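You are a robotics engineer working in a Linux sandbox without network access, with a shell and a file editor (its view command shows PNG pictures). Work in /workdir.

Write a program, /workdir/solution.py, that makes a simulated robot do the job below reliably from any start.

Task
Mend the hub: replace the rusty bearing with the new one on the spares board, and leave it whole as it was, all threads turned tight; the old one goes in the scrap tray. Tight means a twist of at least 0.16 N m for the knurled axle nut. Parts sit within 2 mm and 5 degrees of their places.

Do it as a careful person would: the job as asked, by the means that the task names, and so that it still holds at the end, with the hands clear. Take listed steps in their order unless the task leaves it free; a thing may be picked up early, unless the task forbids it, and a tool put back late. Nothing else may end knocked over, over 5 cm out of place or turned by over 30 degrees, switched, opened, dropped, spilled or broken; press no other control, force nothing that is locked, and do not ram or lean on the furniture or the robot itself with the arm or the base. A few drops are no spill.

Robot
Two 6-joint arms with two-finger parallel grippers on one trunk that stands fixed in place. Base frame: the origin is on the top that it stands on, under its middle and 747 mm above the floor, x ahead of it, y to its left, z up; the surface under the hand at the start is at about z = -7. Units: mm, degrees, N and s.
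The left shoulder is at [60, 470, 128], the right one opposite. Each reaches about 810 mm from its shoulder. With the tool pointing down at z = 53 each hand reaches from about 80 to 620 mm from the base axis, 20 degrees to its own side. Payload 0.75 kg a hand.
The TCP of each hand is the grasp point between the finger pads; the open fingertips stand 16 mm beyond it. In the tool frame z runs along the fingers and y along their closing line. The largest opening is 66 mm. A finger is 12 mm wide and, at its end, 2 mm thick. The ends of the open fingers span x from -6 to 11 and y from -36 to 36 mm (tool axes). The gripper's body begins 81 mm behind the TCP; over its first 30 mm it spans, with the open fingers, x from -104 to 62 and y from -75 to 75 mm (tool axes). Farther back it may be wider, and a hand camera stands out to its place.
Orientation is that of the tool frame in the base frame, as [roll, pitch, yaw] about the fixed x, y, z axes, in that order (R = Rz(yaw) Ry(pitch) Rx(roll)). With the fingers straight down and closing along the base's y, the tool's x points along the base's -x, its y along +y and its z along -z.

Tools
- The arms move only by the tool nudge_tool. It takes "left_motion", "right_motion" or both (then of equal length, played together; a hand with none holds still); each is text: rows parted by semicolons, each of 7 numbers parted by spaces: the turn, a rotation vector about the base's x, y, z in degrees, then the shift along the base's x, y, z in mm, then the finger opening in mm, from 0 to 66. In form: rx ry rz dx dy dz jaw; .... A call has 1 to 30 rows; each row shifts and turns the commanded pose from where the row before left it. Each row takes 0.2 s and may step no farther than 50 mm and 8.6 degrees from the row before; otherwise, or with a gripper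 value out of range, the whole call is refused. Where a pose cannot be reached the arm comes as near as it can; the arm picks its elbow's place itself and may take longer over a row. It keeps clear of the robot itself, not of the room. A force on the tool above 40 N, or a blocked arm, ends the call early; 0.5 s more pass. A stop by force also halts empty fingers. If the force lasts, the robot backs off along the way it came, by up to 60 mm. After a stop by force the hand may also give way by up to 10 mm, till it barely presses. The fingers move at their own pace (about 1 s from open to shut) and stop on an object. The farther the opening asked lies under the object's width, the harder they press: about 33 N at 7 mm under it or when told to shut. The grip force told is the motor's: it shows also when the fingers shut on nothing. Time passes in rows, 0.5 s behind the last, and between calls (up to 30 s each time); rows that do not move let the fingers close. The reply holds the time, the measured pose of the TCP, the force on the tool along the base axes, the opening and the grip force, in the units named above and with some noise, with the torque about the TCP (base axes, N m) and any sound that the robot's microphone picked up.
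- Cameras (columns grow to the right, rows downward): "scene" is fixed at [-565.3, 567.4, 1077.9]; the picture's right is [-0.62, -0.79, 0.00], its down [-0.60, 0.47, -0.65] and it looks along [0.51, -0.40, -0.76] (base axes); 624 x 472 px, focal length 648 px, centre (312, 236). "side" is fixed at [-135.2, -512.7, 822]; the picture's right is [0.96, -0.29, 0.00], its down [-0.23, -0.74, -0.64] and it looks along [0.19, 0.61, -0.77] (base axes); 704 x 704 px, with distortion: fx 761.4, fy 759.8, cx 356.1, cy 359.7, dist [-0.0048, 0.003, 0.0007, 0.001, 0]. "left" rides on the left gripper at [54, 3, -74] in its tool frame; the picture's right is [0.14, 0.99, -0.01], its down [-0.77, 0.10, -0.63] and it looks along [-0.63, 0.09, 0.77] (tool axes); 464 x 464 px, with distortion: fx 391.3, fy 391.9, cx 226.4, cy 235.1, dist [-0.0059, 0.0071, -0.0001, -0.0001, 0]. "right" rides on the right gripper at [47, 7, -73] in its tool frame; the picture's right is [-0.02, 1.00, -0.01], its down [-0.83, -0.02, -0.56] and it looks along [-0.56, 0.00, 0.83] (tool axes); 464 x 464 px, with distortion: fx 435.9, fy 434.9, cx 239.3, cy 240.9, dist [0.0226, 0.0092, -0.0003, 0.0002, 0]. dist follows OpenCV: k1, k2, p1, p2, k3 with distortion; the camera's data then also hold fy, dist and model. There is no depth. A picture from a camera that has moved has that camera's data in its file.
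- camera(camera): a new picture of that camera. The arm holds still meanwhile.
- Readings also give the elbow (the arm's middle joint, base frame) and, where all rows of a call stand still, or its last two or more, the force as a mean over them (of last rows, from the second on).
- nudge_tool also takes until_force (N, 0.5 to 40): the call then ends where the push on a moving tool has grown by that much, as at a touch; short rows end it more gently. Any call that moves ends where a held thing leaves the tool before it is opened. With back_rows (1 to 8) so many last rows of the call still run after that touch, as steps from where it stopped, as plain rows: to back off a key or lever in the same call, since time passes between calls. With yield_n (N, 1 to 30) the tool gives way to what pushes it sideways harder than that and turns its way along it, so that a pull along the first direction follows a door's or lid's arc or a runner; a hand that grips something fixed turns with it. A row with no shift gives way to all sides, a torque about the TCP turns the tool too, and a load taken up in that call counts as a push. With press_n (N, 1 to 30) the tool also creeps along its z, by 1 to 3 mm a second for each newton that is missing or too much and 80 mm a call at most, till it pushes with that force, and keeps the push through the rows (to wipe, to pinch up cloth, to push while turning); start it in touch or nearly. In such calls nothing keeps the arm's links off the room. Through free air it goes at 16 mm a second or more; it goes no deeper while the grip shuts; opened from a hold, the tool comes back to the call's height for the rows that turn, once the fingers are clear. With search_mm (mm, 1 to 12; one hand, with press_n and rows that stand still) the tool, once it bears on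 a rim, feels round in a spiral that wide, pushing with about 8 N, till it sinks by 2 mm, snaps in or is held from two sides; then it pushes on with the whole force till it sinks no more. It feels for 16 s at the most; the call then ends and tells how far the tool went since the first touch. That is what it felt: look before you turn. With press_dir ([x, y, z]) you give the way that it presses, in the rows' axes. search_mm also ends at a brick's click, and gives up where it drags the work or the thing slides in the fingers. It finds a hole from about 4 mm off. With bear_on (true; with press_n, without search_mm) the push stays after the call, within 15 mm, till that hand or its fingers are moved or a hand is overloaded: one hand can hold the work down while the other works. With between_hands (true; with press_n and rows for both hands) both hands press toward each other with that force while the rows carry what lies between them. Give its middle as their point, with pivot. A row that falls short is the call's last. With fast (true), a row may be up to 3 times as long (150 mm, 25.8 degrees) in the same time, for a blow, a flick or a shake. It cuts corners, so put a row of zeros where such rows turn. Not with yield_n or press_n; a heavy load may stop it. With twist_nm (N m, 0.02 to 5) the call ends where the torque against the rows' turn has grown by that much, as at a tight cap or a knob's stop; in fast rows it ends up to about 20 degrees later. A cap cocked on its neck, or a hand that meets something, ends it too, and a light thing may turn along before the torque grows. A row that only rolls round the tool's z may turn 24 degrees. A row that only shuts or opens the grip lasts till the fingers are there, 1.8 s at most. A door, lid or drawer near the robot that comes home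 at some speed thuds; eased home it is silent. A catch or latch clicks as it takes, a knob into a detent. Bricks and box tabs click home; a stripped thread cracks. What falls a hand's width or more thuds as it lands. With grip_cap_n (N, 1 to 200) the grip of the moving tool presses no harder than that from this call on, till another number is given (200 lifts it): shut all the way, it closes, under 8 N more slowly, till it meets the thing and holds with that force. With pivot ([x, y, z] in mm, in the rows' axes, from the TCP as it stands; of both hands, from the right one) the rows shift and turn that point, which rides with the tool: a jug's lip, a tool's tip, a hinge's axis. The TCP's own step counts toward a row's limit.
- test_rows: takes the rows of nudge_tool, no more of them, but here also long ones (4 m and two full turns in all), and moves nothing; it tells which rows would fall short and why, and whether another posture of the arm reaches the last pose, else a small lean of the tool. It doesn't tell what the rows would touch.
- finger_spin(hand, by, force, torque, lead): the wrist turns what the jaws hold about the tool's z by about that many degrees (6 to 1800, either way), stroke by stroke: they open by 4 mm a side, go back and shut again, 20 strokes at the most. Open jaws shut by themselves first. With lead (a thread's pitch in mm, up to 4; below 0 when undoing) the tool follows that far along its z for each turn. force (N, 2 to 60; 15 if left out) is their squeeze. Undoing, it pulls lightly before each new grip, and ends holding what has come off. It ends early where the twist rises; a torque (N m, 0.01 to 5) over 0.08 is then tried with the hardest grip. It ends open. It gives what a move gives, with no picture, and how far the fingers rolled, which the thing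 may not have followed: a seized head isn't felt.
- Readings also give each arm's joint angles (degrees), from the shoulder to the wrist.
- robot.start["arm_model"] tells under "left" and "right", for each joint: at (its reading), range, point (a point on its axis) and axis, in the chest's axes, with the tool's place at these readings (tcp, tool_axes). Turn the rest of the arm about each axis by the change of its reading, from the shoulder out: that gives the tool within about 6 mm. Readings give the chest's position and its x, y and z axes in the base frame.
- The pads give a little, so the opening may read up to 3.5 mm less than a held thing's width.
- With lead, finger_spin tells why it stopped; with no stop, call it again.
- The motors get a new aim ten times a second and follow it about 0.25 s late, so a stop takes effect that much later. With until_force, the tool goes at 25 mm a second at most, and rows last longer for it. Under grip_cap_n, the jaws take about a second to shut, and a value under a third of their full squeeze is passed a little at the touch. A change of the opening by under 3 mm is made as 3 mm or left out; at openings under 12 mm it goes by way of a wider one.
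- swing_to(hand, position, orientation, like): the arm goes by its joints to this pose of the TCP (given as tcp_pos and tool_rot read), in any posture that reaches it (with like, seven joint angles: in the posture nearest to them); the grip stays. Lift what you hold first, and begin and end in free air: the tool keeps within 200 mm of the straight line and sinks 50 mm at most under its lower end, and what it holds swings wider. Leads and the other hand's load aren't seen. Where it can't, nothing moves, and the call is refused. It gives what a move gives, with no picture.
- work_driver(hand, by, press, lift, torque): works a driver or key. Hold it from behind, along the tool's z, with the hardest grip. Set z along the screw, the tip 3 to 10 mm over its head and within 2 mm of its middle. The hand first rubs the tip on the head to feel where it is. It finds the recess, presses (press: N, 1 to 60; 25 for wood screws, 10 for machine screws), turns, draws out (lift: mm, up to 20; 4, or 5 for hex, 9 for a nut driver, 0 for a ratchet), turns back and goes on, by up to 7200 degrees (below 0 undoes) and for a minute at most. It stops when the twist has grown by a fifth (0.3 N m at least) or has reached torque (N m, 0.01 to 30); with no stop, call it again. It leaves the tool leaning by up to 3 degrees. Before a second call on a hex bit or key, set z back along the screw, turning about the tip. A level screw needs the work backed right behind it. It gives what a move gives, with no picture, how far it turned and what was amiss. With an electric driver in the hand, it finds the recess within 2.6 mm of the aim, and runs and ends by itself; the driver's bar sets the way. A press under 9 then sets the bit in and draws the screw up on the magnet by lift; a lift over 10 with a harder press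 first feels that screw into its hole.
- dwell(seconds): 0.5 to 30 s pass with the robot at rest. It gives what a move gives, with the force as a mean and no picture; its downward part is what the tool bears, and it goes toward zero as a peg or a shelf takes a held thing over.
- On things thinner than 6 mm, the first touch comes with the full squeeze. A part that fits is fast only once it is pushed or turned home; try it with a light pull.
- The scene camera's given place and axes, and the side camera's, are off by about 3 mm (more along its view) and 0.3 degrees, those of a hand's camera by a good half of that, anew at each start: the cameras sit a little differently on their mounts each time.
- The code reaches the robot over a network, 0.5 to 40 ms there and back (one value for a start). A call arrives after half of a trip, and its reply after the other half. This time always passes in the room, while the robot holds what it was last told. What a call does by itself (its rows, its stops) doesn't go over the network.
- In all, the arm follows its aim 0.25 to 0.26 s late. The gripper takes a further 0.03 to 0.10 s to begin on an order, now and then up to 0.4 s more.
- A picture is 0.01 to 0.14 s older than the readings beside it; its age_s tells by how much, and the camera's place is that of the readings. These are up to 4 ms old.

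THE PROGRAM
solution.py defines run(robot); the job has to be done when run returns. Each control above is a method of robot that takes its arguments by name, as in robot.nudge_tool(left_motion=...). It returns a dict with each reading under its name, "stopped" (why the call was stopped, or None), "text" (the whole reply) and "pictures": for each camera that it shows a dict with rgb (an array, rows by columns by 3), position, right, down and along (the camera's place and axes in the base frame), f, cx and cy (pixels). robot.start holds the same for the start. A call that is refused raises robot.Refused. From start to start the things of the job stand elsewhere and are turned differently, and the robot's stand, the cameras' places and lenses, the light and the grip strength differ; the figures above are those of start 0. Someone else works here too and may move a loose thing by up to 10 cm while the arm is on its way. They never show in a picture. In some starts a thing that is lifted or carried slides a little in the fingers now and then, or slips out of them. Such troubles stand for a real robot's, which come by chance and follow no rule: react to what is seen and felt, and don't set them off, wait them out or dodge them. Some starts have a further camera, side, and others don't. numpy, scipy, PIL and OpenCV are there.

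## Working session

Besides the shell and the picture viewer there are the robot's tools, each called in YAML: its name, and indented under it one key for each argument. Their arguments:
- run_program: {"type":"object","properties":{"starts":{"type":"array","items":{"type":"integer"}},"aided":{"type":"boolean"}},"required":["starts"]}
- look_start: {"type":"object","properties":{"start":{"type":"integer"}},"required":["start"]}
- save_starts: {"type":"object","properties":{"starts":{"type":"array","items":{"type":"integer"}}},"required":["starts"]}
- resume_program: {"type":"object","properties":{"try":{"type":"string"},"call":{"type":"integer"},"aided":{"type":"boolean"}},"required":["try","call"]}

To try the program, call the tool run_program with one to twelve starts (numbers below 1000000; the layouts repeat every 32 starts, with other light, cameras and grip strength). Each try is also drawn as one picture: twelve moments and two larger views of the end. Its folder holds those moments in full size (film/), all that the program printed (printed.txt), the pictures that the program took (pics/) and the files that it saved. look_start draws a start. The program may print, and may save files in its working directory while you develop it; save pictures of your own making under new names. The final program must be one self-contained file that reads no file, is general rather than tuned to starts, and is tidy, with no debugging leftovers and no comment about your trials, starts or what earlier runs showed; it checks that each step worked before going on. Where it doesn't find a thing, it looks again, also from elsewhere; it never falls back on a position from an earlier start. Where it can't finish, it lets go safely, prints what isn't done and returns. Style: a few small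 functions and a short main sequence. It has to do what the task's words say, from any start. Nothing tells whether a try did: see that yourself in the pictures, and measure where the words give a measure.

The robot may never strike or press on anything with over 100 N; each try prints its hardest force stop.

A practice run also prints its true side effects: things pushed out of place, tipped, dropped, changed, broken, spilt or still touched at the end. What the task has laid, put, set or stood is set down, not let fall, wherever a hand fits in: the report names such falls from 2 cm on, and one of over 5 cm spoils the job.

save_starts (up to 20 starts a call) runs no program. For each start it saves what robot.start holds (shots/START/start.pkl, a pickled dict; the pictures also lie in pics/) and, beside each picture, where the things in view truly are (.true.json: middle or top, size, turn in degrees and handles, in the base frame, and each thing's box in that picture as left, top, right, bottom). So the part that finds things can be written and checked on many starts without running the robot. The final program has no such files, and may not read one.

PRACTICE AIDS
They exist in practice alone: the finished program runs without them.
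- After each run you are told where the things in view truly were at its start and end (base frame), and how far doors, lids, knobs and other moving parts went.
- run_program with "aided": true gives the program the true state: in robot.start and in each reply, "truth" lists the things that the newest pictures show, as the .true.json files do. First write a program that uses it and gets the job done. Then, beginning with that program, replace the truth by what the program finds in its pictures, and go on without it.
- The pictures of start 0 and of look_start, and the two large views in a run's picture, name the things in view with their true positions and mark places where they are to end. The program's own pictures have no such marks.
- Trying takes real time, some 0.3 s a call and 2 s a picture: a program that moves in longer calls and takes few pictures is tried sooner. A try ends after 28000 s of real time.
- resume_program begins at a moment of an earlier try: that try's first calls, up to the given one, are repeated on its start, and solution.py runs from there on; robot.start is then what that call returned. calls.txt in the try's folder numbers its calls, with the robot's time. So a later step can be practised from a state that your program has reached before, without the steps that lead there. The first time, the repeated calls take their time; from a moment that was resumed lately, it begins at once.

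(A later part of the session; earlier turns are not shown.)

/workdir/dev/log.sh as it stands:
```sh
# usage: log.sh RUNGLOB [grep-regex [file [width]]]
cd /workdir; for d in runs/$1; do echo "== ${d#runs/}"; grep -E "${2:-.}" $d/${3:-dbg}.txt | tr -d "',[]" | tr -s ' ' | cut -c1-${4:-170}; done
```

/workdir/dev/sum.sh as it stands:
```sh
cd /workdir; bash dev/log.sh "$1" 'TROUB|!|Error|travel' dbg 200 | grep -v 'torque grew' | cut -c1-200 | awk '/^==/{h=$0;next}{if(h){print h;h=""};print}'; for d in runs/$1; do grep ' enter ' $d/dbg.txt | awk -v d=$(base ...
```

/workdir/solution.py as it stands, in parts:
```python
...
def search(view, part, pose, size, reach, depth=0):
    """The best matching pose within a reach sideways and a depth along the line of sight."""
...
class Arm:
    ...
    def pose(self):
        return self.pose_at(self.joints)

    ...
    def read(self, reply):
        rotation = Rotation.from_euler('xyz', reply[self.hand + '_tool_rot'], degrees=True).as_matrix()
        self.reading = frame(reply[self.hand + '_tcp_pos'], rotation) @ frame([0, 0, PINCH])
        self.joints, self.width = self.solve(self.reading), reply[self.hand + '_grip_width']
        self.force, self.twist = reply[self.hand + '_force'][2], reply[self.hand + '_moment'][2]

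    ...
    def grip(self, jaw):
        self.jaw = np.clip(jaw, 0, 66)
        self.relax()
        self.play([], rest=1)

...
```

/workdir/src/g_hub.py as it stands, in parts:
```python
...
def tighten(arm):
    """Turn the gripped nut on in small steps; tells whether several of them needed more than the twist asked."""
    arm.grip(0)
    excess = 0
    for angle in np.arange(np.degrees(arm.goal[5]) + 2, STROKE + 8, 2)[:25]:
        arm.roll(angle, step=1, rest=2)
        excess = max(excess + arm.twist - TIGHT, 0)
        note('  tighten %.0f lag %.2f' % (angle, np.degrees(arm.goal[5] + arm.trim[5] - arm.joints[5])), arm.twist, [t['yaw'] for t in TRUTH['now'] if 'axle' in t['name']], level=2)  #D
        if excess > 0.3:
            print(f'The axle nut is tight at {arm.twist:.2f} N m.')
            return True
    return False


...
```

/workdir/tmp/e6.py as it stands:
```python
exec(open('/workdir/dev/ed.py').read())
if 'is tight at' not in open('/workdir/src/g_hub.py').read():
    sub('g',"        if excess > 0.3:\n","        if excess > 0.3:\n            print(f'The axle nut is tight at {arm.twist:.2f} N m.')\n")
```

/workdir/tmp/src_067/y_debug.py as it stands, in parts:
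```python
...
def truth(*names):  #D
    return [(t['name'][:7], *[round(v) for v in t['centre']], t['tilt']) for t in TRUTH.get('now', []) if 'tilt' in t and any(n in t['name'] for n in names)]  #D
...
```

```bash
cd /workdir; cmp solution.py tmp/final_067.py && echo final_in_place; python3 - <<'E'
import glob,re
for d in sorted(glob.glob('runs/06[568]_start*')):
    try: L=open(d+'/all.txt').read().splitlines()
    except Exception: continue
    t=[re.sub(r"[\[\]',]",' ',l).split() for l in L if ' tighten ' in l and 'lag' in l]
    st=[re.search(r"axle st'?,? *\[? *(-?\d+),? +(-?\d+)",l) for l in L if 'STEP' in l or 'END' in l]
    st=[(int(m[1]),int(m[2])) for m in st if m]
    mv=[round(((a[0]-st[0][0])**2+(a[1]-st[0][1])**2)**.5) for a in st]
    print(d[5:], 'moved',mv[-2:], 'n',len(t),'yaw',t[0][6],t[-1][6],'tw',' '.join(x[5][1:] for x in t[-9:]))
E
for s in 301 303; do awk '$1>=295 && $1<=304 {printf "%s:%s:%s ", $1,$2,substr($4,1,5)}' runs/068_start$s/calls.txt; echo; done; awk '$1>=228 && $1<=238 {printf "%s:%s:%s ", $1,$2,substr($4,1,5)}' runs/066_start233/calls.txt
```

```text
final_in_place
065_start204 moved [0, 0] n 2 yaw 95.0 95.0 tw .28 .34
065_start205 moved [0, 0] n 2 yaw -53.0 -53.0 tw .34 .33
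065_start207 moved [0, 0] n 3 yaw -106.0 -106.0 tw .16 .33 .35
065_start209 moved [0, 1] n 4 yaw -100.0 -100.0 tw .25 .29 .23 .29
065_start210 moved [0, 1] n 4 yaw -19.0 -19.0 tw .17 .27 .26 .28
065_start211 moved [1, 1] n 2 yaw -24.0 -24.0 tw .31 .34
065_start212 moved [0, 2] n 4 yaw -158.0 -158.0 tw .13 .29 .32 .33
065_start214 moved [0, 4] n 5 yaw -72.0 -72.0 tw .18 .22 .2 .31 .27
065_start215 moved [0, 0] n 2 yaw -103.0 -103.0 tw .28 .34
065_start218 moved [0, 0] n 3 yaw -40.0 -40.0 tw .25 .36 .36
065_start219 moved [0, 1] n 4 yaw -110.0 -110.0 tw .09 .27 .28 .28
065_start222 moved [0, 0] n 4 yaw -94.0 -94.0 tw .03 .2 .31 .33
066_start224 moved [0, 0] n 4 yaw -113.0 -113.0 tw .14 .27 .33 .33
066_start226 moved [1, 3] n 6 yaw -105.0 -105.0 tw .1 .18 .22 .21 .24 .28
066_start227 moved [0, 0] n 3 yaw -107.0 -107.0 tw .18 .38 .44
066_start228 moved [0, 0] n 2 yaw -11.0 -11.0 tw .32 .32
066_start229 moved [1, 1] n 4 yaw -103.0 -103.0 tw .17 .32 .28 .25
066_start231 moved [0, 0] n 4 yaw -81.0 -81.0 tw .16 .26 .27 .27
066_start232 moved [0, 0] n 7 yaw 146.0 145.0 tw .11 .13 .16 .23 .25 .27 .25
066_start233 moved [0, 0] n 3 yaw -95.0 -95.0 tw .22 .27 .33
066_start235 moved [0, 1] n 3 yaw -95.0 -95.0 tw .2 .3 .34
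066_start238 moved [0, 1] n 3 yaw -119.0 -119.0 tw .24 .31 .26
066_start240 moved [0, 4] n 2 yaw -72.0 -72.0 tw .35 .36
066_start245 moved [0, 0] n 5 yaw -97.0 -98.0 tw .14 .16 .27 .31 .32
068_start300 moved [9, 9] n 17 yaw 95.0 87.0 tw .15 .24 .21 .15 .16 .09 .21 .24 .35
068_start301 moved [0, 0] n 6 yaw -53.0 -53.0 tw .13 .19 .24 .25 .24 .3
068_start303 moved [0, 0] n 3 yaw -106.0 -106.0 tw .25 .29 .31
068_start304 moved [0, 0] n 2 yaw -67.0 -67.0 tw .33 .34
068_start306 moved [0, 0] n 5 yaw -19.0 -19.0 tw .07 .23 .24 .25 .31
068_start308 moved [0, 1] n 3 yaw -156.0 -156.0 tw .19 .3 .31
295:392.7:nudge 296:394.7:nudge 297:396.6:nudge 298:397.3:nudge 299:398.6:nudge 300:400.0:nudge 301:401.3:nudge 302:402.6:nudge 303:403.8:nudge 304:404.7:nudge 
295:397.7:nudge 296:399.7:nudge 297:401.6:nudge 298:403.6:nudge 299:404.3:nudge 300:405.7:nudge 301:406.8:nudge 302:408.2:nudge 303:409.3:nudge 304:410.5:nudge 
228:296.8:camer 229:298.7:nudge 230:300.0:nudge 231:301.2:nudge 232:303.1:nudge 233:303.8:swing 234:304.5:swing 235:305.4:nudge 236:306.4:nudge 237:308.3:nudge 238:309.1:swing 
```

```bash
cd /workdir && python3 - <<'E'
p='src/g_hub.py'; s=open(p).read()
old='''    arm.grip(0)
    excess = 0
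'''
new='''    arm.grip(0)
    arm.pull, excess = -12, 0       # bearing down keeps the stand from turning along
'''
if old in s: s=s.replace(old,new)
s=s.replace("""if 'axle' in t['name']], level=2)  #D
        if excess""","""if 'axle' in t['name']], arm.reply[arm.hand + '_force'], arm.pose[:3, 3], arm.width, truth('stand'), level=2)  #D
        if excess""")
open(p,'w').write(s)
E
diff tmp/src_067/g_hub.py src/g_hub.py | cut -c1-150; python3 dev/build.py && python3 -m py_compile solution.py && echo built
```

```text
223c223
<     excess = 0
---
>     arm.pull, excess = -12, 0       # bearing down keeps the stand from turning along
227c227
<         note('  tighten %.0f lag %.2f' % (angle, np.degrees(arm.goal[5] + arm.trim[5] - arm.joints[5])), arm.twist, [t['yaw'] for t in TRUTH['now'] 
---
>         note('  tighten %.0f lag %.2f' % (angle, np.degrees(arm.goal[5] + arm.trim[5] - arm.joints[5])), arm.twist, [t['yaw'] for t in TRUTH['now'] 
built
```

run_program:
  starts: [332,336,341,342,322,328]
  aided: true

```text
start 332: the program ran to its end; ended at 1181 s after 895 calls; force stops 0; side effects: none; picture: runs/069_start332/film.png
truly, at the start (base frame, mm): axle stand middle [205.0, -134.0, 67.0], turned 95.0 degrees; hub shell middle [205.0, -134.0, 78.0], turned 95.0 degrees; bearing middle [103.0, 250.0, 9.0], turned -104.0 degrees; dust cap middle [205.0, -134.0, 120.0], turned 95.0 degrees; knurled axle nut middle [205.0, -134.0, 133.0], turned 95.0 degrees; rusty bearing middle [205.0, -134.0, 109.0], turned 95.0 degrees; scrap tray top [14.0, -218.0, 0.0], turned -108.0 degrees; scrap tray middle [14.0, -218.0, 7.0], turned 72.0 degrees; spares board middle [123.0, 258.0, 0.0], turned 73.0 degrees
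truly, at the end (base frame, mm): axle stand middle [205.0, -134.0, 67.0], turned 96.0 degrees; bearing middle [205.0, -134.0, 47.0], turned 86.0 degrees; hub shell middle [205.0, -133.0, 78.0], turned 84.0 degrees; bearing middle [205.0, -134.0, 109.0], turned -143.0 degrees; dust cap middle [205.0, -134.0, 120.0], turned 99.0 degrees; knurled axle nut middle [205.0, -134.0, 133.0], turned 147.0 degrees; rusty bearing middle [11.0, -218.0, 5.0], turned 41.0 degrees; scrap tray top [14.0, -218.0, 0.0], turned -108.0 degrees; spares board middle [127.0, 260.0, 0.0], turned 73.0 degrees
The axle nut is tight at 0.38 N m.
The hub is mended, and the rusty bearing is in the scrap tray.

start 336: the program ran to its end; ended at 1128 s after 932 calls; force stops 0; side effects: none; picture: runs/069_start336/film.png
truly, at the start (base frame, mm): axle stand middle [156.0, -104.0, 70.0], turned -67.0 degrees; bearing middle [98.0, -252.0, 1.0], turned 99.0 degrees; hub shell middle [156.0, -104.0, 82.0], turned -67.0 degrees; bearing middle [156.0, -104.0, 115.0], turned -67.0 degrees; dust cap middle [156.0, -104.0, 127.0], turned -67.0 degrees; knurled axle nut middle [156.0, -104.0, 140.0], turned 52.0 degrees; scrap tray top [179.0, 205.0, 0.0], turned 81.0 degrees; hub leaflet middle [395.0, -13.0, 128.0], turned -101.0 degrees; scrap tray middle [179.0, 205.0, 6.0], turned -99.0 degrees; spares board middle [67.0, -316.0, 0.0], turned -117.0 degrees
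truly, at the end (base frame, mm): axle stand middle [157.0, -105.0, 70.0], turned -69.0 degrees; bearing middle [157.0, -105.0, 49.0], turned 93.0 degrees; hub shell middle [157.0, -105.0, 82.0], turned -70.0 degrees; bearing middle [157.0, -105.0, 115.0], turned -70.0 degrees; dust cap middle [157.0, -105.0, 127.0], turned -72.0 degrees; knurled axle nut middle [157.0, -105.0, 140.0], turned 18.0 degrees; rusty bearing middle [180.0, 206.0, 5.0], turned -97.0 degrees; scrap tray top [178.0, 206.0, 0.0], turned 81.0 degrees; orange t-shirt middle [466.0, 371.0, 28.0], its own corners (two of the hem, then the upper outer ends) [[468.0, 458.0, -3.0], [471.0, 378.0, -3.0], [360.0, 344.0, -3.0], [550.0, 412.0, -3.0]], the middle of its top edge [421.0, 289.0, -2.0], 21% lying open; scrap tray middle [178.0, 206.0, 6.0], turned -99.0 degrees; spares board middle [67.0, -316.0, 0.0], turned -117.0 degrees
The axle nut is tight at 0.30 N m.
The hub is mended, and the rusty bearing is in the scrap tray.

start 341: the program ran to its end; ended at 1262 s after 1018 calls; force stops 0; side effects: none; picture: runs/069_start341/film.png
truly, at the start (base frame, mm): axle stand middle [200.0, -38.0, 66.0], turned -98.0 degrees; bearing middle [183.0, -331.0, 10.0], turned -74.0 degrees; hub shell middle [200.0, -38.0, 77.0], turned -98.0 degrees; bearing middle [200.0, -38.0, 107.0], turned -98.0 degrees; dust cap middle [200.0, -38.0, 118.0], turned -98.0 degrees; knurled axle nut middle [200.0, -38.0, 130.0], turned -98.0 degrees; scrap tray top [199.0, 150.0, 0.0], turned 96.0 degrees; hub leaflet middle [430.0, -155.0, 129.0], turned -107.0 degrees; scrap tray middle [199.0, 150.0, 7.0], turned -84.0 degrees; spares board middle [159.0, -300.0, 1.0], turned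 -88.0 degrees; orange t-shirt middle [448.0, 381.0, 29.0], its own corners (two of the hem, then the upper outer ends) [[435.0, 466.0, -2.0], [452.0, 389.0, -2.0], [348.0, 335.0, -2.0], [523.0, 436.0, -2.0]], the middle of its top edge [418.0, 292.0, -1.0], 21% lying open
truly, at the end (base frame, mm): axle stand middle [200.0, -39.0, 66.0], turned -98.0 degrees; bearing middle [200.0, -39.0, 46.0], turned 99.0 degrees; hub shell middle [200.0, -39.0, 77.0], turned -124.0 degrees; bearing middle [200.0, -40.0, 107.0], turned -123.0 degrees; dust cap middle [200.0, -40.0, 118.0], turned -104.0 degrees; knurled axle nut middle [200.0, -39.0, 130.0], turned -166.0 degrees; rusty bearing middle [203.0, 150.0, 5.0], turned -94.0 degrees; scrap tray top [199.0, 150.0, 0.0], turned 96.0 degrees; orange t-shirt middle [448.0, 381.0, 29.0], its own corners (two of the hem, then the upper outer ends) [[435.0, 466.0, -2.0], [452.0, 389.0, -2.0], [348.0, 335.0, -2.0], [523.0, 436.0, -2.0]], the middle of its top edge [418.0, 292.0, -1.0], 21% lying open; hub leaflet middle [430.0, -155.0, 129.0], turned -107.0 degrees; spares board middle [159.0, -300.0, 1.0], turned -88.0 degrees; scrap tray middle [199.0, 150.0, 7.0], turned -84.0 degrees
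The axle nut is tight at 0.30 N m.
The hub is mended, and the rusty bearing is in the scrap tray.

start 342: the program ran to its end; ended at 1026 s after 769 calls; force stops 0; side effects: none; picture: runs/069_start342/film.png
truly, at the start (base frame, mm): axle stand middle [139.0, -29.0, 65.0], turned -69.0 degrees; hub shell middle [139.0, -29.0, 76.0], turned -69.0 degrees; bearing middle [108.0, -203.0, 5.0], turned -136.0 degrees; dust cap middle [139.0, -29.0, 120.0], turned -69.0 degrees; knurled axle nut middle [139.0, -29.0, 135.0], turned 154.0 degrees; rusty bearing middle [139.0, -29.0, 109.0], turned -69.0 degrees; scrap tray top [10.0, 292.0, -3.0], turned 87.0 degrees; hub leaflet middle [407.0, 96.0, 125.0], turned -73.0 degrees; spares board middle [129.0, -226.0, -3.0], turned -103.0 degrees
truly, at the end (base frame, mm): axle stand middle [140.0, -29.0, 65.0], turned -70.0 degrees; hub shell middle [140.0, -29.0, 77.0], turned -63.0 degrees; bearing middle [140.0, -29.0, 109.0], turned -135.0 degrees; dust cap middle [140.0, -29.0, 120.0], turned -68.0 degrees; knurled axle nut middle [140.0, -29.0, 133.0], turned 38.0 degrees; rusty bearing middle [16.0, 293.0, 2.0], turned 160.0 degrees; scrap tray top [10.0, 292.0, -3.0], turned 87.0 degrees; orange t-shirt middle [291.0, 549.0, 25.0], its own corners (two of the hem, then the upper outer ends) [[259.0, 629.0, -6.0], [293.0, 558.0, -6.0], [205.0, 481.0, -6.0], [352.0, 620.0, -6.0]], the middle of its top edge [283.0, 455.0, -5.0], 21% lying open; hub leaflet middle [407.0, 96.0, 125.0], turned -73.0 degrees; spares board middle [129.0, -226.0, -3.0], turned -102.0 degrees
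The axle nut is tight at 0.36 N m.
The hub is mended, and the rusty bearing is in the scrap tray.

start 322: the program ran to its end; ended at 1161 s after 989 calls; force stops 0; side effects: none; picture: runs/069_start322/film.png
truly, at the start (base frame, mm): axle stand middle [181.0, -166.0, 67.0], turned -102.0 degrees; bearing middle [181.0, -310.0, 11.0], turned 158.0 degrees; hub shell middle [181.0, -166.0, 78.0], turned -102.0 degrees; bearing middle [181.0, -166.0, 109.0], turned -102.0 degrees; dust cap middle [181.0, -166.0, 120.0], turned -102.0 degrees; knurled axle nut middle [181.0, -166.0, 132.0], turned -102.0 degrees; scrap tray top [88.0, 135.0, 2.0], turned 100.0 degrees; orange t-shirt middle [295.0, 445.0, 30.0], its own corners (two of the hem, then the upper outer ends) [[259.0, 523.0, 0.0], [297.0, 454.0, 0.0], [212.0, 373.0, -1.0], [352.0, 519.0, -1.0]], the middle of its top edge [291.0, 351.0, 0.0], 21% lying open; spares board middle [217.0, -305.0, 2.0], turned -55.0 degrees; hub leaflet middle [435.0, 2.0, 131.0], turned -88.0 degrees
truly, at the end (base frame, mm): axle stand middle [180.0, -167.0, 67.0], turned -102.0 degrees; hub shell middle [180.0, -166.0, 78.0], turned -103.0 degrees; bearing middle [180.0, -166.0, 109.0], turned -103.0 degrees; dust cap middle [180.0, -167.0, 120.0], turned -107.0 degrees; knurled axle nut middle [180.0, -167.0, 132.0], turned 46.0 degrees; rusty bearing middle [87.0, 132.0, 7.0], turned -126.0 degrees; scrap tray top [88.0, 135.0, 2.0], turned 100.0 degrees; orange t-shirt middle [295.0, 445.0, 30.0], its own corners (two of the hem, then the upper outer ends) [[259.0, 523.0, 0.0], [297.0, 454.0, 0.0], [212.0, 373.0, -1.0], [352.0, 519.0, -1.0]], the middle of its top edge [291.0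, 351.0, 0.0], 21% lying open; spares board middle [217.0, -305.0, 2.0], turned -55.0 degrees
The axle nut is tight at 0.31 N m.
The hub is mended, and the rusty bearing is in the scrap tray.

start 328: the program ran to its end; ended at 1253 s after 932 calls; force stops 0; side effects: none; picture: runs/069_start328/film.png
truly, at the start (base frame, mm): axle stand middle [159.0, 177.0, 76.0], turned 146.0 degrees; bearing middle [9.0, 315.0, 12.0], turned 94.0 degrees; hub shell middle [159.0, 177.0, 89.0], turned 146.0 degrees; bearing middle [159.0, 177.0, 124.0], turned 146.0 degrees; dust cap middle [159.0, 177.0, 136.0], turned 146.0 degrees; knurled axle nut middle [159.0, 177.0, 152.0], turned -22.0 degrees; scrap tray top [73.0, -161.0, 2.0], turned -107.0 degrees; spares board middle [34.0, 309.0, 3.0], turned 80.0 degrees
truly, at the end (base frame, mm): axle stand middle [159.0, 177.0, 76.0], turned 146.0 degrees; bearing middle [159.0, 178.0, 54.0], turned 115.0 degrees; spacer tube middle [159.0, 177.0, 89.0], turned 143.0 degrees; hub shell middle [207.0, -42.0, 32.0], turned 139.0 degrees; bearing middle [207.0, -42.0, 67.0], turned 139.0 degrees; dust cap middle [39.0, 178.0, 5.0], turned 93.0 degrees; knurled axle nut middle [155.0, 14.0, 5.0], turned -66.0 degrees; rusty bearing middle [52.0, -149.0, 8.0], turned 172.0 degrees; scrap tray top [71.0, -160.0, 2.0], turned -106.0 degrees
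Stopped because the hub shell does not come to rest where it should. Not done: mount hub shell, mount dust cap, mount axle nut.
```

```bash
cd /workdir && cp tmp/final_067.py solution.py; bash dev/sum.sh '069_*' | cut -c1-200; echo; awk '/STEP mount hub shell/{p=1} p' runs/069_start328/all.txt | tr -d "',[]" | tr -s ' ' | cut -c1-210 | head -60
```

```text
== 069_start328
687/841 ! left stopped in row 7 (left hand): the held thing left the tool; the commanded pose is now the measured one -82.69 190.81 115.62 1.4 1.9 -2.0
687/841 TROUBLE the left arm was stopped on its way | mount:1628 slide_on:1390 over_axle:1356 fetch:1233 pick_up:1132 move:536 play:493
764/998 TROUBLE the hub shell does not come to rest where it should | mount:1628 slide_on:1390 over_axle:1356 fetch:1237 put_aside:1176 set_down:1145
787/1035 TROUBLE the hub shell does not come to rest where it should | mount:1628 slide_on:1390 over_axle:1356 fetch:1237 put_aside:1176 set_down:1145
809/1070 TROUBLE the hub shell does not come to rest where it should | mount:1628 slide_on:1390 over_axle:1356 fetch:1237 put_aside:1176 set_down:1145
833/1109 TROUBLE the hub shell does not come to rest where it should | mount:1628 slide_on:1390 over_axle:1356 fetch:1237 put_aside:1176 set_down:1145
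855/1145 TROUBLE the hub shell does not come to rest where it should | mount:1628 slide_on:1390 over_axle:1356 fetch:1237 put_aside:1176 set_down:1145
878/1182 TROUBLE the hub shell does not come to rest where it should | mount:1628 slide_on:1390 over_axle:1356 fetch:1237 put_aside:1176 set_down:1145
900/1217 TROUBLE the hub shell does not come to rest where it should | mount:1628 slide_on:1390 over_axle:1356 fetch:1237 put_aside:1176 set_down:1145
== 069_start332
332/421 TROUBLE the fingers missed the rusty bearing | remove:1620 take_off:1341 grip_on_axle:1292 grasp:1069
480/626 ! right stopped in row 7 (right hand): the held thing left the tool; the commanded pose is now the measured one 93.84 250.35 58.32 -0.9 -10.7 0.6
480/626 TROUBLE the right arm was stopped on its way | mount:1628 slide_on:1390 over_axle:1356 fetch:1233 pick_up:1132 move:536 play:493
520/690 ! right stopped in row 7 (right hand): the held thing left the tool; the commanded pose is now the measured one 94.12 249.47 62.72 -3.1 -13.9 -0.9
520/690 TROUBLE the right arm was stopped on its way | mount:1628 slide_on:1390 over_axle:1356 fetch:1233 pick_up:1132 move:536 play:493
== 069_start341
672/828 TROUBLE the fingers missed the hub shell | mount:1628 slide_on:1390 over_axle:1356 fetch:1233 pick_up:1130 grasp:1069
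== 069_start342
373/488 TROUBLE the rusty bearing is no longer where it was | remove:1621 scrap:1256 fetch:1238 pick_up:1124
069_start342 new bearing=2

667/816 STEP mount hub shell (axle st 159 177 76 0) (hub she -86 200 32 0)
667/816 travel left 150.19 199.2 198.97 -74. -3. 97. 4. 83. -0. room 45 ends 45 3
670/819 see hub axle 160.4 177.18 0.16 0. -0.3 0.77 p67
670/819 travel left -71.92 223.96 113.69 -121. 0. 111. 4. 67. -0. room 23 ends 40 12
673/823 see loose hub shell -85.41 192.26 -0.26 0.1 -0.3 0.74 scores 0.74 0.74 0.74 p68
673/823 travel left -70.99 226.19 136.41 -121. -2. 109. 3. 71. 0. room 38 ends 38 3
676/826 see loose hub shell -85.23 192.22 -0.22 0.2 -0.3 0.76 scores 0.76 0.76 0.76 p69
683/836 creep 1 11.0/5 7.8/4 5.1/5 2.6/6 1.4/5 -0.3/5 aim 0.5 0.89 -1.01 trim -0.1 0. -0. 0.1 -0.1 -0.2
685/837 grasp hub shell 32.5 32.9 f 0.0 0.05 -1.41 70.01
686/837 see hand hub shell -83.7 191.54 -0.34 0.2 -0.5 0.9 scores 0.9 0.82 0.58 0.36 slid -0.09 1.59 -0.01 0.04 0.14 -0. free -0.13 1.56 -0. 0.07 0.11 -0. p70
687/841 ! left stopped in row 7 (left hand): the held thing left the tool; the commanded pose is now the measured one -82.69 190.81 115.62 1.4 1.9 -2.0
687/841 TROUBLE the left arm was stopped on its way | mount:1628 slide_on:1390 over_axle:1356 fetch:1233 pick_up:1132 move:536 play:493
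691/844 STEP mount hub shell (axle st 159 177 76 0) (hub she -35 154 27 90)
691/844 travel left 144.65 195.71 198.97 -76. -2. 97. 4. 83. -16. room 25 ends 35 13
694/848 see hub axle 160.46 177.11 0.24 0. -0.2 0.74 p71
694/848 travel left -78.89 225.54 113.69 -122. 0. 111. 4. 67. -17. room 29 ends 40 13
697/852 see loose hub shell -63.27 159.54 27.7 53.6 -20.2 0.59 scores 0.17 0.17 0.22 p72
697/852 travel left -102.5 273.3 200.4 -132. -8. 102. 4. 84. -47. room 29 ends 29 7
700/871 see loose hub shell -63.69 159.36 26.84 53.7 -20. 0.51 scores 0.22 0.22 0.51 p73
700/871 travel left -58.94 175.47 122.36 -115. 7. 103. 4. 69. -61. room 29 ends 29 8
703/892 see loose hub shell -62.89 159.59 27.9 53.7 -20. 0.58 scores 0.13 0.13 0.58 p74
703/892 travel left -70.62 148.98 89.07 -115. 20. 94. 3. 73. -91. room 41 ends 41 7
706/914 see loose hub shell -62.97 159.8 28.36 53.8 -19.8 0.53 scores 0.53 0.08 0.53 p75
717/928 creep 1 36.0/5 25.5/5 17.2/5 11.9/4 7.2/5 4.9/5 3.8/5 2.1/5 0.7/5 -0.3/4 aim 0.4 -0.24 0.11 trim -0.4 -0. 0. -0. -0. -0.2
719/930 grasp hub shell 28.1 32.9 f 0.0 34.37 -1.03 -3.17
720/930 see hand hub shell -62.05 160.58 28.85 53.7 -19.9 0.68 scores 0.68 0.6 0.34 0.12 slid -0.62 1.07 -0.28 0. 0.18 0.08 free -0.62 1.07 -0.27 0. 0.18 0.07 p76
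721/932 travel left 60.1 37.6 268. -93. -3. 96. 4. 40. 0. room 21 ends 31 17
723/937 travel right 62.27 -28.75 344.43 89. -1. 81. 1. 55. 90. room 43 ends 43 27
726/944 see over hub shell -4.92 -5.42 -0.98 -0.4 -0.9 0.83 p77
733/954 taken 41.0 33.64686295895596 0.11 1.02 -0.61
742/965 taken 40.9 33.64686295895596 -0.1 0.41 -2.01
751/976 taken 32.5 33.64686295895596 -1.95 1. -5.25
754/980 travel left 330.1 410. 318. -15. -1. 73. 4. 106. -0. room 5 ends 5 24
756/986 travel right 170.95 -14.07 126.75 76. 34. 65. 1. 81. -15. room 24 ends 24 19
759/992 see hand hub shell 170.77 -17.43 47.8 0.5 0.4 0.9 scores 0.9 0.82 0.55 0.41 slid -0.3 1.54 -0.5 -0.19 0.01 0. free -0.3 1.56 -0.49 -0.21 0.02 0. p78
764/998 creep 1 12.3/4 8.2/4 5.1/3 5.0/10 aim 5.6 1.16 -0.22 trim 0.3 -0. 0. -0.1 -0.4 0.4
764/998 TROUBLE the hub shell does not come to rest where it should | mount:1628 slide_on:1390 over_axle:1356 fetch:1237 put_aside:1176 set_down:1145
771/1005 STEP mount hub shell (axle st 159 177 76 0) (hub she 171 -16 80 0)
771/1005 travel right 330.1 -410. 318. 12. -2. 75. 1. 108. 1. room 23 ends 23 26
773/1012 travel left 156.52 201.03 198.97 -73. -2. 97. 4. 83. 16. room 45 ends 45 15
776/1016 see hub axle 160.33 177.25 0.3 0. -0.2 0.73 p79
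776/1016 travel left 330.1 410. 318. -15. -1. 73. 4. 106. -0. room 45 ends 45 15
778/1021 travel right 173.02 -14.7 126.24 76. 34. 65. 1. 81. 15. room 24 ends 24 26
781/1028 see hand hub shell 170.38 -17.48 47.51 0.1 0.1 0.88 scores 0.88 0.8 0.5 0.45 slid -0.33 0.47 -0.01 -0.38 -0.29 0. free -0.33 0.48 -0.01 -0.39 -0.28 0. p80
787/1035 creep 1 11.8/4 8.2/4 5.3/4 5.3/5 5.2/8 aim 4.1 0.35 -0.43 trim -0.2 0.1 -0.1 -0. -0.3 -0.1
787/1035 TROUBLE the hub shell does not come to rest where it should | mount:1628 slide_on:1390 over_axle:1356 fetch:1237 put_aside:1176 set_down:1145
794/1041 STEP mount hub shell (axle st 159 177 76 0) (hub she 170 -18 80 0)
794/1041 travel right 330.1 -410. 318. 12. -2. 75. 1. 108. 1. room 22 ends 22 26
796/1048 travel left 150.13 199.34 198.97 -74. -3. 97. 4. 83. -0. room 45 ends 45 15
799/1053 see hub axle 160.49 177.22 0.22 0. -0.2 0.77 p81
799/1053 travel left 330.1 410. 318. -15. -1. 73. 4. 106. -0. room 45 ends 45 15
801/1057 travel right 172.62 -14.42 126.23 76. 35. 65. 1. 81. 1. room 24 ends 24 26
804/1064 see hand hub shell 171.22 -14.27 47.88 -0.2 0.2 0.93 scores 0.93 0.85 0.58 0.4 slid 0.25 0.07 -0.03 -0.07 0.18 -0. free 0.25 0.07 -0.03 -0.07 0.18 -0. p82
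809/1070 creep 1 12.3/4 7.3/3 5.3/8 5.3/12 aim 5.7 -0.35 0.37 trim -0.3 -0.1 0.2 0.1 -0.4 -0.1
809/1070 TROUBLE the hub shell does not come to rest where it should | mount:1628 slide_on:1390 over_axle:1356 fetch:1237 put_aside:1176 set_down:1145
816/1077 STEP mount hub shell (axle st 159 177 76 0) (hub she 170 -16 81 0)
816/1077 travel right 330.1 -410. 318. 12. -2. 75. 1. 108. 1. room 24 ends 24 26
818/1084 travel left 140.35 191.05 198.97 -77. -2. 96. 4. 83. -32. room 44 ends 45 16
821/1089 see hub axle 160.62 177.13 0.27 0.1 -0.2 0.75 p83
821/1089 travel left 330.1 410. 318. -15. -1. 73. 4. 106. -0. room 44 ends 45 16
```

```bash
cd /workdir && sed -n 126,240p src/f_handle.py; bash dev/log.sh '069_*' ' tighten ' all 130
```

```text
def free_spot(bench, arm, taker, leans):
    """A bare place on the table where the arm can set its load down and the taker can grip it, or None."""
    margin = np.min([CELL * ndimage.distance_transform_edt(bench.bare), distances(bench.hub) - 75,
                     *(distances(pose[:3, 3]) - part.radius - 5 for part, pose in bench.loose.items())], axis=0)
    cost = 0.3 * distances(bench.hub) - 4 * np.minimum(margin - arm.load.radius, 45) - np.minimum(distances(0), 170)
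    for shoulder in (arm.shoulder, taker.shoulder):
        behind_trunk = (CELLS[..., 0] < 80) & (CELLS[..., 1] * np.sign(shoulder[1]) < 110)
        cost += 0.25 * np.maximum(abs(distances(shoulder) - 380), 70)
        cost[(margin < arm.load.radius + 12) | (distances(shoulder) > 670) | behind_trunk] = np.inf
    best = None, 0
    while np.isfinite(cost.min()) and best[1] < 14:
        place = CELLS.reshape(-1, 3)[cost.argmin()] * 1.
        options = (arm, list(placings(arm, place))), (taker, grips(bench, taker, arm.load, frame(place), leans))
        for room in (2, 8, 14):
            if room > best[1] and all(bench.fits(*each, (), arm.load.width + 18, 50, room) for each in options):
                best = place, room
        cost[distances(place) < 20] = np.inf
    return best[0]


def put_aside(bench, arm, taker, leans=(0,)):
    """Stand the arm's load on the table where the taker can grip it, if possible at one of the leans."""
    for each in (leans, LEANS):
        place = free_spot(bench, arm, taker, each)
        if place is not None:
            return set_down(bench, arm, place)
    raise NoRoom(f'there is no free place for the {arm.load.name}')


def take_over(bench, taker, giver):
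    """Let the taker grip the top of the giver's load, with its jaws across the giver's."""
    part, rest = giver.load, giver.pose @ giver.hold
    across = np.degrees(np.arctan2(giver.hold[1, 1], giver.hold[1, 0]))
    grip = min((pointing([0, 0, part.pinch * bench.size], across + swing) for swing in (0, 180)),
               key=lambda each: abs(taker.joints_for(rest @ each)[5]))
    taker.span = part.width * bench.size
    taker.jaw = taker.span + 22
    bench.travel(taker, withdrawn(rest @ grip, 60))
    view, model = taker.view(), replace(part, colour='')
    view.pose = inv(rest) @ view.pose
    seen = fit(view, model, search(view, model, frame(), bench.size, 8), bench.size, (3, 3, 2, 2))
    shown(view, model, seen, bench.size, 'over')  #D
    if match(view, model, seen, bench.size)[0] > 0.3:
        rest = rest @ seen
    taker.busy = True
    for short in (1.5, 4, 6.5):
        for distance in (25, 18, short, short):
            taker.move(withdrawn(rest @ grip, distance), 5)
            taker.trim += (taker.goal - taker.joints) / 2
        with suppress(Trouble):
            taker.grip(0)
        taker.play([], rest=3)
        note(' taken', taker.width, taker.span, (inv(rest @ grip) @ taker.pose)[:3, 3])  #D
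        if taker.holds:
            taker.load, taker.hold, taker.busy = part, inv(taker.pose) @ rest, False
            return back_off(giver)
        taker.grip(taker.span + 22)
    raise Trouble(f'the fingers missed the {part.name}')


def turn_up(bench, giver):
    """Pass a load that was picked up tipped to the other hand, between the shoulders."""
    taker, (x, y, z) = bench.other(giver), giver.hold[:3, 2]
    place = 0.54 * giver.shoulder + 0.46 * taker.shoulder + [0, 0, 140]
    roll = np.clip(np.degrees(np.arctan2(y, -x)), -165, 165) * (z < 0.95)
    offer = pointing(place, giver.heading(place) - giver.veer, 45 if z < 0.3 else 90)
    bench.travel(giver, offer @ upright([0, 0, 0], roll))
    giver.busy = True
    try:
        take_over(bench, taker, giver)
    finally:
        giver.busy = False


def fetch(bench, part, taker, leans=(0,)):
    """Get a loose part into the taker's fingers at one of the leans, by way of the table or the other hand."""
    for _ in range(8):
        holder = bench.holder(part)
        if holder is taker and -taker.hold[2, 2] > np.cos(np.radians(max(leans) + 18)):
            return
        if not holder:
            find(bench, part)
            pick_up(bench, part, taker, leans)
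        elif tipped(-holder.hold) and not part.ring_like:
            turn_up(bench, holder)
        else:
            put_aside(bench, holder, taker, leans)
            pick_up(bench, part, taker, leans)
    raise Trouble(f'the {part.name} does not come into the {taker.hand} hand')


def park(bench, part):
    """Stand a part that has come off the hub on the table."""
    fetch(bench, part, bench.worker, (0, *LEANS))
    put_aside(bench, bench.worker, bench.worker)


def scrap(bench, part):
    """Lay a part in the scrap tray, and see that it lies there."""
    if TRAY not in bench.loose:
        find_tray(bench, bench.helper)
    place = bench.loose[TRAY][:3, 3]
    arm = bench.holder(part)
    if not arm or not bench.fits(arm, placings(arm, place), [TRAY], 66, 120, 12):
        arm = bench.nearest(place)
    fetch(bench, part, arm, (0, *LEANS))
    place = find_tray(bench, arm)
    set_down(bench, arm, place + [0, 0, 3])
    if not sees(bench, look(bench, arm, place + [0, 0, 12], 70), part, frame(place + [0, 0, 3]), 40):
        raise Trouble(f'the {part.name} is not in the tray')


== 069_start322
971/1138 tighten -123 lag 2.26 0.13 -102.0 51.0 0.9 1.2 3.6 185.8 -164.18 132.54 22.7 (axle st 180 -167 67 0)
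972/1140 tighten -121 lag 2.84 0.23 -102.0 50.0 3.1 7.5 6.3 185.7 -164.17 132.54 22.7 (axle st 180 -167 67 0)
973/1141 tighten -119 lag 3.13 0.26 -102.0 49.0 3.5 3.8 7.7 185.7 -164.07 132.54 22.7 (axle st 180 -167 67 0)
974/1143 tighten -117 lag 3.13 0.28 -102.0 47.0 1.2 3.5 4.8 185.71 -164.07 132.54 22.7 (axle st 180 -167 67 0)
975/1144 tighten -115 lag 3.12 0.31 -102.0 46.0 2.6 6.9 5.6 185.71 -164.07 132.44 22.7 (axle st 180 -167 67 0)
== 069_start328
== 069_start332
879/1162 tighten 29 lag 2.60 0.24 96.0 150.0 4.8 9.2 7.3 205.79 -131.62 137.88 23.2 (axle st 205 -134 67 0)
880/1164 tighten 31 lag 2.77 0.29 96.0 148.0 1.8 4.1 4.8 205.75 -131.6 137.92 23.2 (axle st 205 -134 67 0)
881/1166 tighten 33 lag 3.08 0.38 96.0 147.0 4.3 9.6 7.6 205.74 -131.58 137.82 23.5 (axle st 205 -134 67 0)
== 069_start336
916/1108 tighten -81 lag 1.98 0.2 -69.0 22.0 0.4 0.5 -0.5 145.02 -106.08 143.26 25.0 (axle st 157 -105 70 0)
917/1109 tighten -79 lag 2.24 0.34 -69.0 20.0 1.9 4.9 4.1 145.08 -106.07 143.28 25.0 (axle st 157 -105 70 0)
918/1111 tighten -77 lag 2.26 0.3 -69.0 18.0 3.4 9.7 6.5 145.08 -106.08 143.28 25.0 (axle st 157 -105 70 0)
== 069_start341
1000/1240 tighten -15 lag 2.34 0.15 -98.0 -160.0 -0.2 0.4 2.5 201.04 -38.49 135.62 22.8 (axle st 200 -39 66 0)
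1001/1242 tighten -13 lag 2.86 0.21 -98.0 -161.0 2.4 6.5 6.6 201.04 -38.48 135.53 22.8 (axle st 200 -39 66 0)
1002/1243 tighten -11 lag 2.79 0.26 -98.0 -163.0 0.5 -0.9 2.2 201.05 -38.4 135.52 22.8 (axle st 200 -39 66 0)
1003/1245 tighten -9 lag 3.10 0.3 -98.0 -164.0 3.2 8.0 7.4 201.05 -38.39 135.52 22.8 (axle st 200 -39 66 0)
1004/1247 tighten -7 lag 3.10 0.3 -98.0 -166.0 4.1 7.5 7.4 201.05 -38.4 135.52 22.8 (axle st 200 -39 66 0)
== 069_start342
753/1006 tighten -60 lag 2.21 0.23 -70.0 40.0 1.4 3.2 2.4 141.29 -31.89 140. 23.9 (axle st 140 -29 65 0)
754/1007 tighten -58 lag 2.89 0.35 -70.0 39.0 2.6 10.0 8.0 141.3 -31.88 140.01 23.9 (axle st 140 -29 65 0)
755/1009 tighten -56 lag 3.28 0.36 -70.0 38.0 2.5 10.4 9.1 141.3 -31.87 139.92 23.9 (axle st 140 -29 65 0)
```

```bash
cd /workdir; python3 - <<'E'
import glob,re
for d in sorted(glob.glob('runs/06[0-9]_start*')):
    try: L=[re.sub(r"[\[\]',]",' ',l).split() for l in open(d+'/all.txt')]
    except Exception: continue
    hand=None; out=[]; worker=None
    for l in L:
        if len(l)>2 and l[1]=='travel': hand=l[2]
        if len(l)>2 and l[1]=='set':
            worker=worker or hand
            out.append(('' if hand==worker else 'H')+'%.0f'%float(l[-1]))
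    print(d[5:],'L',int(d.split('start')[1].split('_')[0])%32,' '.join(out),end=' | ')
E
echo; awk '/STEP gauge/{exit} {print}' runs/069_start328/all.txt | tr -d "',[]" | tr -s ' ' | grep -v travel | cut -c1-200; awk '/STEP remove rusty/{p=1} /STEP mount new/{exit} p' runs/069_start328/all.txt | tr -d "',[]" | tr -s ' ' | cut -c1-130 | tail -18
```

```text
060_start192 L 0 -2 -1 0 2 6 | 060_start193 L 1 -3 -2 2 -0 | 060_start194 L 2 -0 -1 0 2 3 | 060_start195 L 3 1 2 2 2 7 | 060_start196 L 4 0 0 2 2 5 1 | 060_start197 L 5 -4 -2 -3 0 1 H-4 | 060_start198 L 6 -0 -0 10 | 060_start199 L 7 -2 -1 -1 0 3 H-1 | 060_start200 L 8 1 1 1 1 5 1 | 060_start201 L 9 -2 -2 -1 -0 3 H-2 | 060_start202 L 10 -1 0 -0 H3 | 060_start203 L 11 1 2 1 2 6 | 061_start197 L 5 -5 -2 -3 0 -0 H-6 -0 | 061_start206 L 14 -0 -0 0 3 1 H5 | 061_start208 L 16 2 1 1 2 4 | 061_start213 L 21 0 -1 2 -0 6 | 061_start216 L 24 -0 -0 0 1 7 H5 | 061_start217 L 25 1 1 1 2 5 H0 | 061_start220 L 28 -2 -1 0 -0 4 3 | 061_start221 L 29 1 0 2 1 5 1 | 061_start223 L 31 0 -0 0 2 4 | 062_start220 L 28 2 | 063_start221 L 29 1 H1 | 064_start206 L 14  | 065_start204 L 12 -1 1 5 2 | 065_start205 L 13 -1 0 4 3 | 065_start207 L 15 -2 -2 2 -2 | 065_start209 L 17 -1 -0 5 -2 | 065_start210 L 18 -2 -1 10 -2 | 065_start211 L 19 -1 1 10 | 065_start212 L 20 -0 -1 -0 H2 | 065_start214 L 22 1 0 -0 H8 | 065_start215 L 23 -3 -2 1 2 | 065_start218 L 26 -5 -5 1 H-4 | 065_start219 L 27 -2 -2 1 | 065_start222 L 30 -4 -2 1 -0 | 066_start224 L 0 -1 -1 1 2 3 H3 | 066_start226 L 2 -2 -1 -1 -1 1 | 066_start227 L 3 -1 -0 1 1 6 | 066_start228 L 4 -0 -0 1 3 4 -0 | 066_start229 L 5 -3 1 -1 0 3 H-1 | 066_start231 L 7 -1 -2 1 2 4 H-1 | 066_start232 L 8 -1 -1 0 0 4 -2 | 066_start233 L 9 -2 -3 -1 -2 3 H-2 | 066_start235 L 11 -0 1 1 2 5 | 066_start238 L 14 -2 -1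 -1 0 -2 H4 | 066_start240 L 16 -2 -1 0 1 3 H0 | 066_start245 L 21 0 1 2 2 6 | 068_start300 L 12 0 -0 5 5 | 068_start301 L 13 1 1 4 3 | 068_start303 L 15 -0 -3 2 -2 | 068_start304 L 16 -0 -0 1 2 4 | 068_start306 L 18 -1 -2 8 -2 | 068_start308 L 20 -0 -1 0 H4 | 069_start322 L 2 -1 -1 -2 -1 2 | 069_start328 L 8 -1 -1 -0 2 4 -0 H1 | 069_start332 L 12 1 1 6 3 | 069_start336 L 16 -1 -1 0 -0 2 | 069_start341 L 21 1 1 3 2 6 | 069_start342 L 22 0 -0 -0 H7 | 
2/2 STEP survey (axle st 159 177 76 0)
17/17 see cal hub shell 167.31 164.04 78.85 -3.9 1.7 0.65 p8
17/17 adjust 1.46 0.17 0.18 -3.27 1.54 0.02 1.68 -0. 0.17 -0. 0. 0.08 1.0449 156.31 172.77 1.1
20/23 see cal hub shell 156.16 173.58 54.86 -0.1 0.1 0.69 p9
20/23 adjust 2.36 0.1 0.14 -3.71 1.74 0.03 2.46 0.03 0.02 0.2 0.03 0.06 1.048 158.04 174.75 1.2
23/28 see cal hub shell 158.52 175.12 56.65 0.1 0.1 0.73 p10
23/28 adjust 2.56 0.08 0.03 -3.62 1.91 -0.66 1.65 -0.01 0.04 0.26 -0.77 0.08 1.0466 159.57 176.11 1.2
26/34 see cal hub shell 159.77 176.02 56.28 -0.3 -0. 0.7 p11
26/34 adjust 2.62 0.04 0.06 -3.67 1.95 -0.53 1.75 -0.02 0.06 0.18 -0.75 0.09 1.0464 159.4 176.41 1.2
29/37 see cal hub shell 159.09 176.35 57.03 -0.1 -0.1 0.69 p12
29/37 adjust 2.6 -0.01 -0.09 -3.66 2.16 -0.41 1.8 -0.04 0.08 0.56 -0.7 0.08 1.0502 159.39 176.66 1.2
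32/43 see cal hub shell 158.76 175.95 56.47 0.5 0.5 0.69 p13
32/43 adjust 2.71 -0.01 -0.11 -3.61 2.15 -0.42 1.75 -0. 0.05 0.49 -0.69 0.1 1.0504 160.19 176.76 1.2
32/43 see cal hub shell 160.15 176.97 56.99 -0.1 -0.1 0.65 p8
32/43 see cal hub shell 159.75 176.62 56.59 0.5 0.1 0.7 p9
32/43 see cal hub shell 160.29 176.89 56.73 0. -0.1 0.72 p10
32/43 see cal hub shell 160.46 176.79 56.61 -0.2 -0.1 0.7 p11
32/43 see cal hub shell 160.07 176.9 57.06 -0.1 -0.2 0.69 p12
32/43 see cal hub shell 159.82 176.41 56.55 0.3 0.3 0.69 p13
32/43 adjust 2.72 -0.05 -0.08 -3.59 2.13 -0.46 1.98 -0. 0.03 0.5 -0.7 0.11 1.0515 160.36 176.81 1.2
32/43 size 1.051 1.054 leaflet 
32/43 STEP calibrate_helper (axle st 159 177 76 0)
35/48 see hub hub shell 160.44 176.85 57.02 0.1 -0.2 0.69 p14
41/61 see cal hub shell 156.04 177.34 53.24 0.9 0. 0.7 p15
41/61 adjust 0.08 -0.13 -0.06 -0.76 0.04 -0.05 5.51 0.02 -0.04 0.01 -0.02 -0.06 1.0515 160.53 176.52 0.3
44/64 see cal hub shell 161.61 176.47 56.78 -0. 0. 0.71 p16
44/64 adjust 0.4 -0.09 -0.06 -1.08 -0.03 1.04 5.72 -0. -0.01 0.17 0.01 -0.1 1.0515 160.53 176.52 0.4
47/67 see cal hub shell 159.92 177.21 56.96 0. -0.1 0.68 p17
47/67 adjust 0.29 0.01 0.03 -1.1 -0.46 0.17 7.04 -0.06 0.08 1.1 0.23 -0.37 1.0515 160.53 176.52 0.7
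50/70 see cal hub shell 160.02 176.97 56.84 0. -0.1 0.68 p18
50/70 adjust 0.3 0.04 -0.05 -1.19 -0.48 -0.17 7.08 -0.08 0.16 1.68 0.22 -0.54 1.0515 160.53 176.52 1.1
53/74 see cal hub shell 160.38 177.04 56.48 -0. -0.2 0.72 p19
53/74 adjust 0.28 0.06 -0.03 -1.17 -0.52 -0.07 7.4 -0.1 0.13 1.71 0.35 -0.58 1.0515 160.53 176.52 1.1
56/78 see cal hub shell 160.76 176.54 56.71 -0. 0.1 0.7 p20
56/78 adjust 0.29 0.05 -0.04 -1.16 -0.52 -0.11 7.34 -0.1 0.14 1.81 0.28 -0.57 1.0515 160.53 176.52 1.2
56/78 see cal hub shell 160.66 176.49 56.88 -0.1 0. 0.7 p15
56/78 see cal hub shell 160.66 176.48 56.84 -0.1 0.1 0.71 p16
56/78 see cal hub shell 160.61 176.3 57.06 -0. 0.1 0.68 p17
56/78 see cal hub shell 160.49 176.71 56.75 -0.1 -0.1 0.68 p18
56/78 see cal hub shell 160.48 177.06 56.45 -0. -0.2 0.72 p19
56/78 see cal hub shell 160.66 176.54 56.71 -0. 0. 0.7 p20
56/78 adjust 0.28 0.05 0.06 -1.15 -0.64 -0.14 7.51 -0.08 0.1 1.78 0.26 -0.56 1.0515 160.53 176.52 1.2
62/92 see hub hub shell 160.46 176.93 56.88 0. -0.2 0.7 p21
412/505 STEP remove rusty bearing (axle st 159 177 76 0) (bearing 9 315 12 0) (bearing -86 200 67 0)
412/505 travel left 150.19 199. 198.97 -74. -2. 97. 4. 83. -0. room 25 ends 43 10
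415/509 see hub axle 160.36 177.18 0.19 -0. -0.2 0.72 p44
415/509 travel left 203.61 264.86 168.09 -33. -13. 118. -27. 73. 94. room 26 ends 27 12
418/513 see hub axle 160.9 178.06 -0.04 -0.1 -0.1 0.57 p45
437/540 creep 1 101.7/6 91.7/6 82.4/5 70.8/6 61.5/5 51.4/5 42.8/6 31.7/5 21.6/5 14.0/6 9.8/6 6.9/6 4.1/7 2.9/4 2.3/5 0.9/6 0.9/5 -
439/542 grasp rusty bearing 32.2 33.2 f -0.7 2.69 -0.56 5.58
440/542 see hand rusty bearing 161.07 177.86 50.16 0. -0.2 0.66 scores 0.66 0.58 0.48 0.31 slid 0.17 0.56 0.12 -0.03 0.08 0.02 fre
462/569 creep -1 105.7/7 99.4/10 93.5/9 86.7/9 79.9/9 74.5/10 68.5/8 62.2/9 55.8/10 51.7/8 46.6/8 38.8/9 32.5/8 26.8/9 21.1/9 15.1
463/570 travel left 76.35 -51.32 207. -91. 51. 20. 4. 107. 91. room 8 ends 8 15
466/575 tray 75. -145. 0. 41.7612260356422
466/575 travel left 66.57 -151.59 59.36 -92. 48. 59. 4. 40. 0. room 4 ends 4 17
469/581 see hand rusty bearing 66.97 -152.51 55.18 -0.2 0.2 0.73 scores 0.73 0.65 0.55 0.33 slid -0.12 0.09 0.19 -0.1 0.04 0.06 fr
478/591 creep 1 13.0/4 8.0/4 6.2/5 3.5/4 2.7/4 1.7/5 1.0/4 -0.9/4 aim 0.7 0.16 0.51 trim 0.1 -0.1 0.2 0.2 -0.2 -0.2
491/603 creep 1 17.4/3 15.0/3 12.9/3 12.7/4 12.9/4 12.9/4 12.9/5 12.9/6 12.8/3 12.7/5 12.9/5 12.9/5 12.8/7 aim 7.7 -0.73 -1.16 tri
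491/603 set rusty bearing 65.85 -153.24 3.83
494/608 travel left 62.72 -102.8 61.64 -93. 48. 56. 4. 60. 0. room 23 ends 24 5
497/610 see loose rusty bearing 63.9 -153.34 3.24 0.1 -0. 0.87 scores 0.87 0.87 0.87 p49
```

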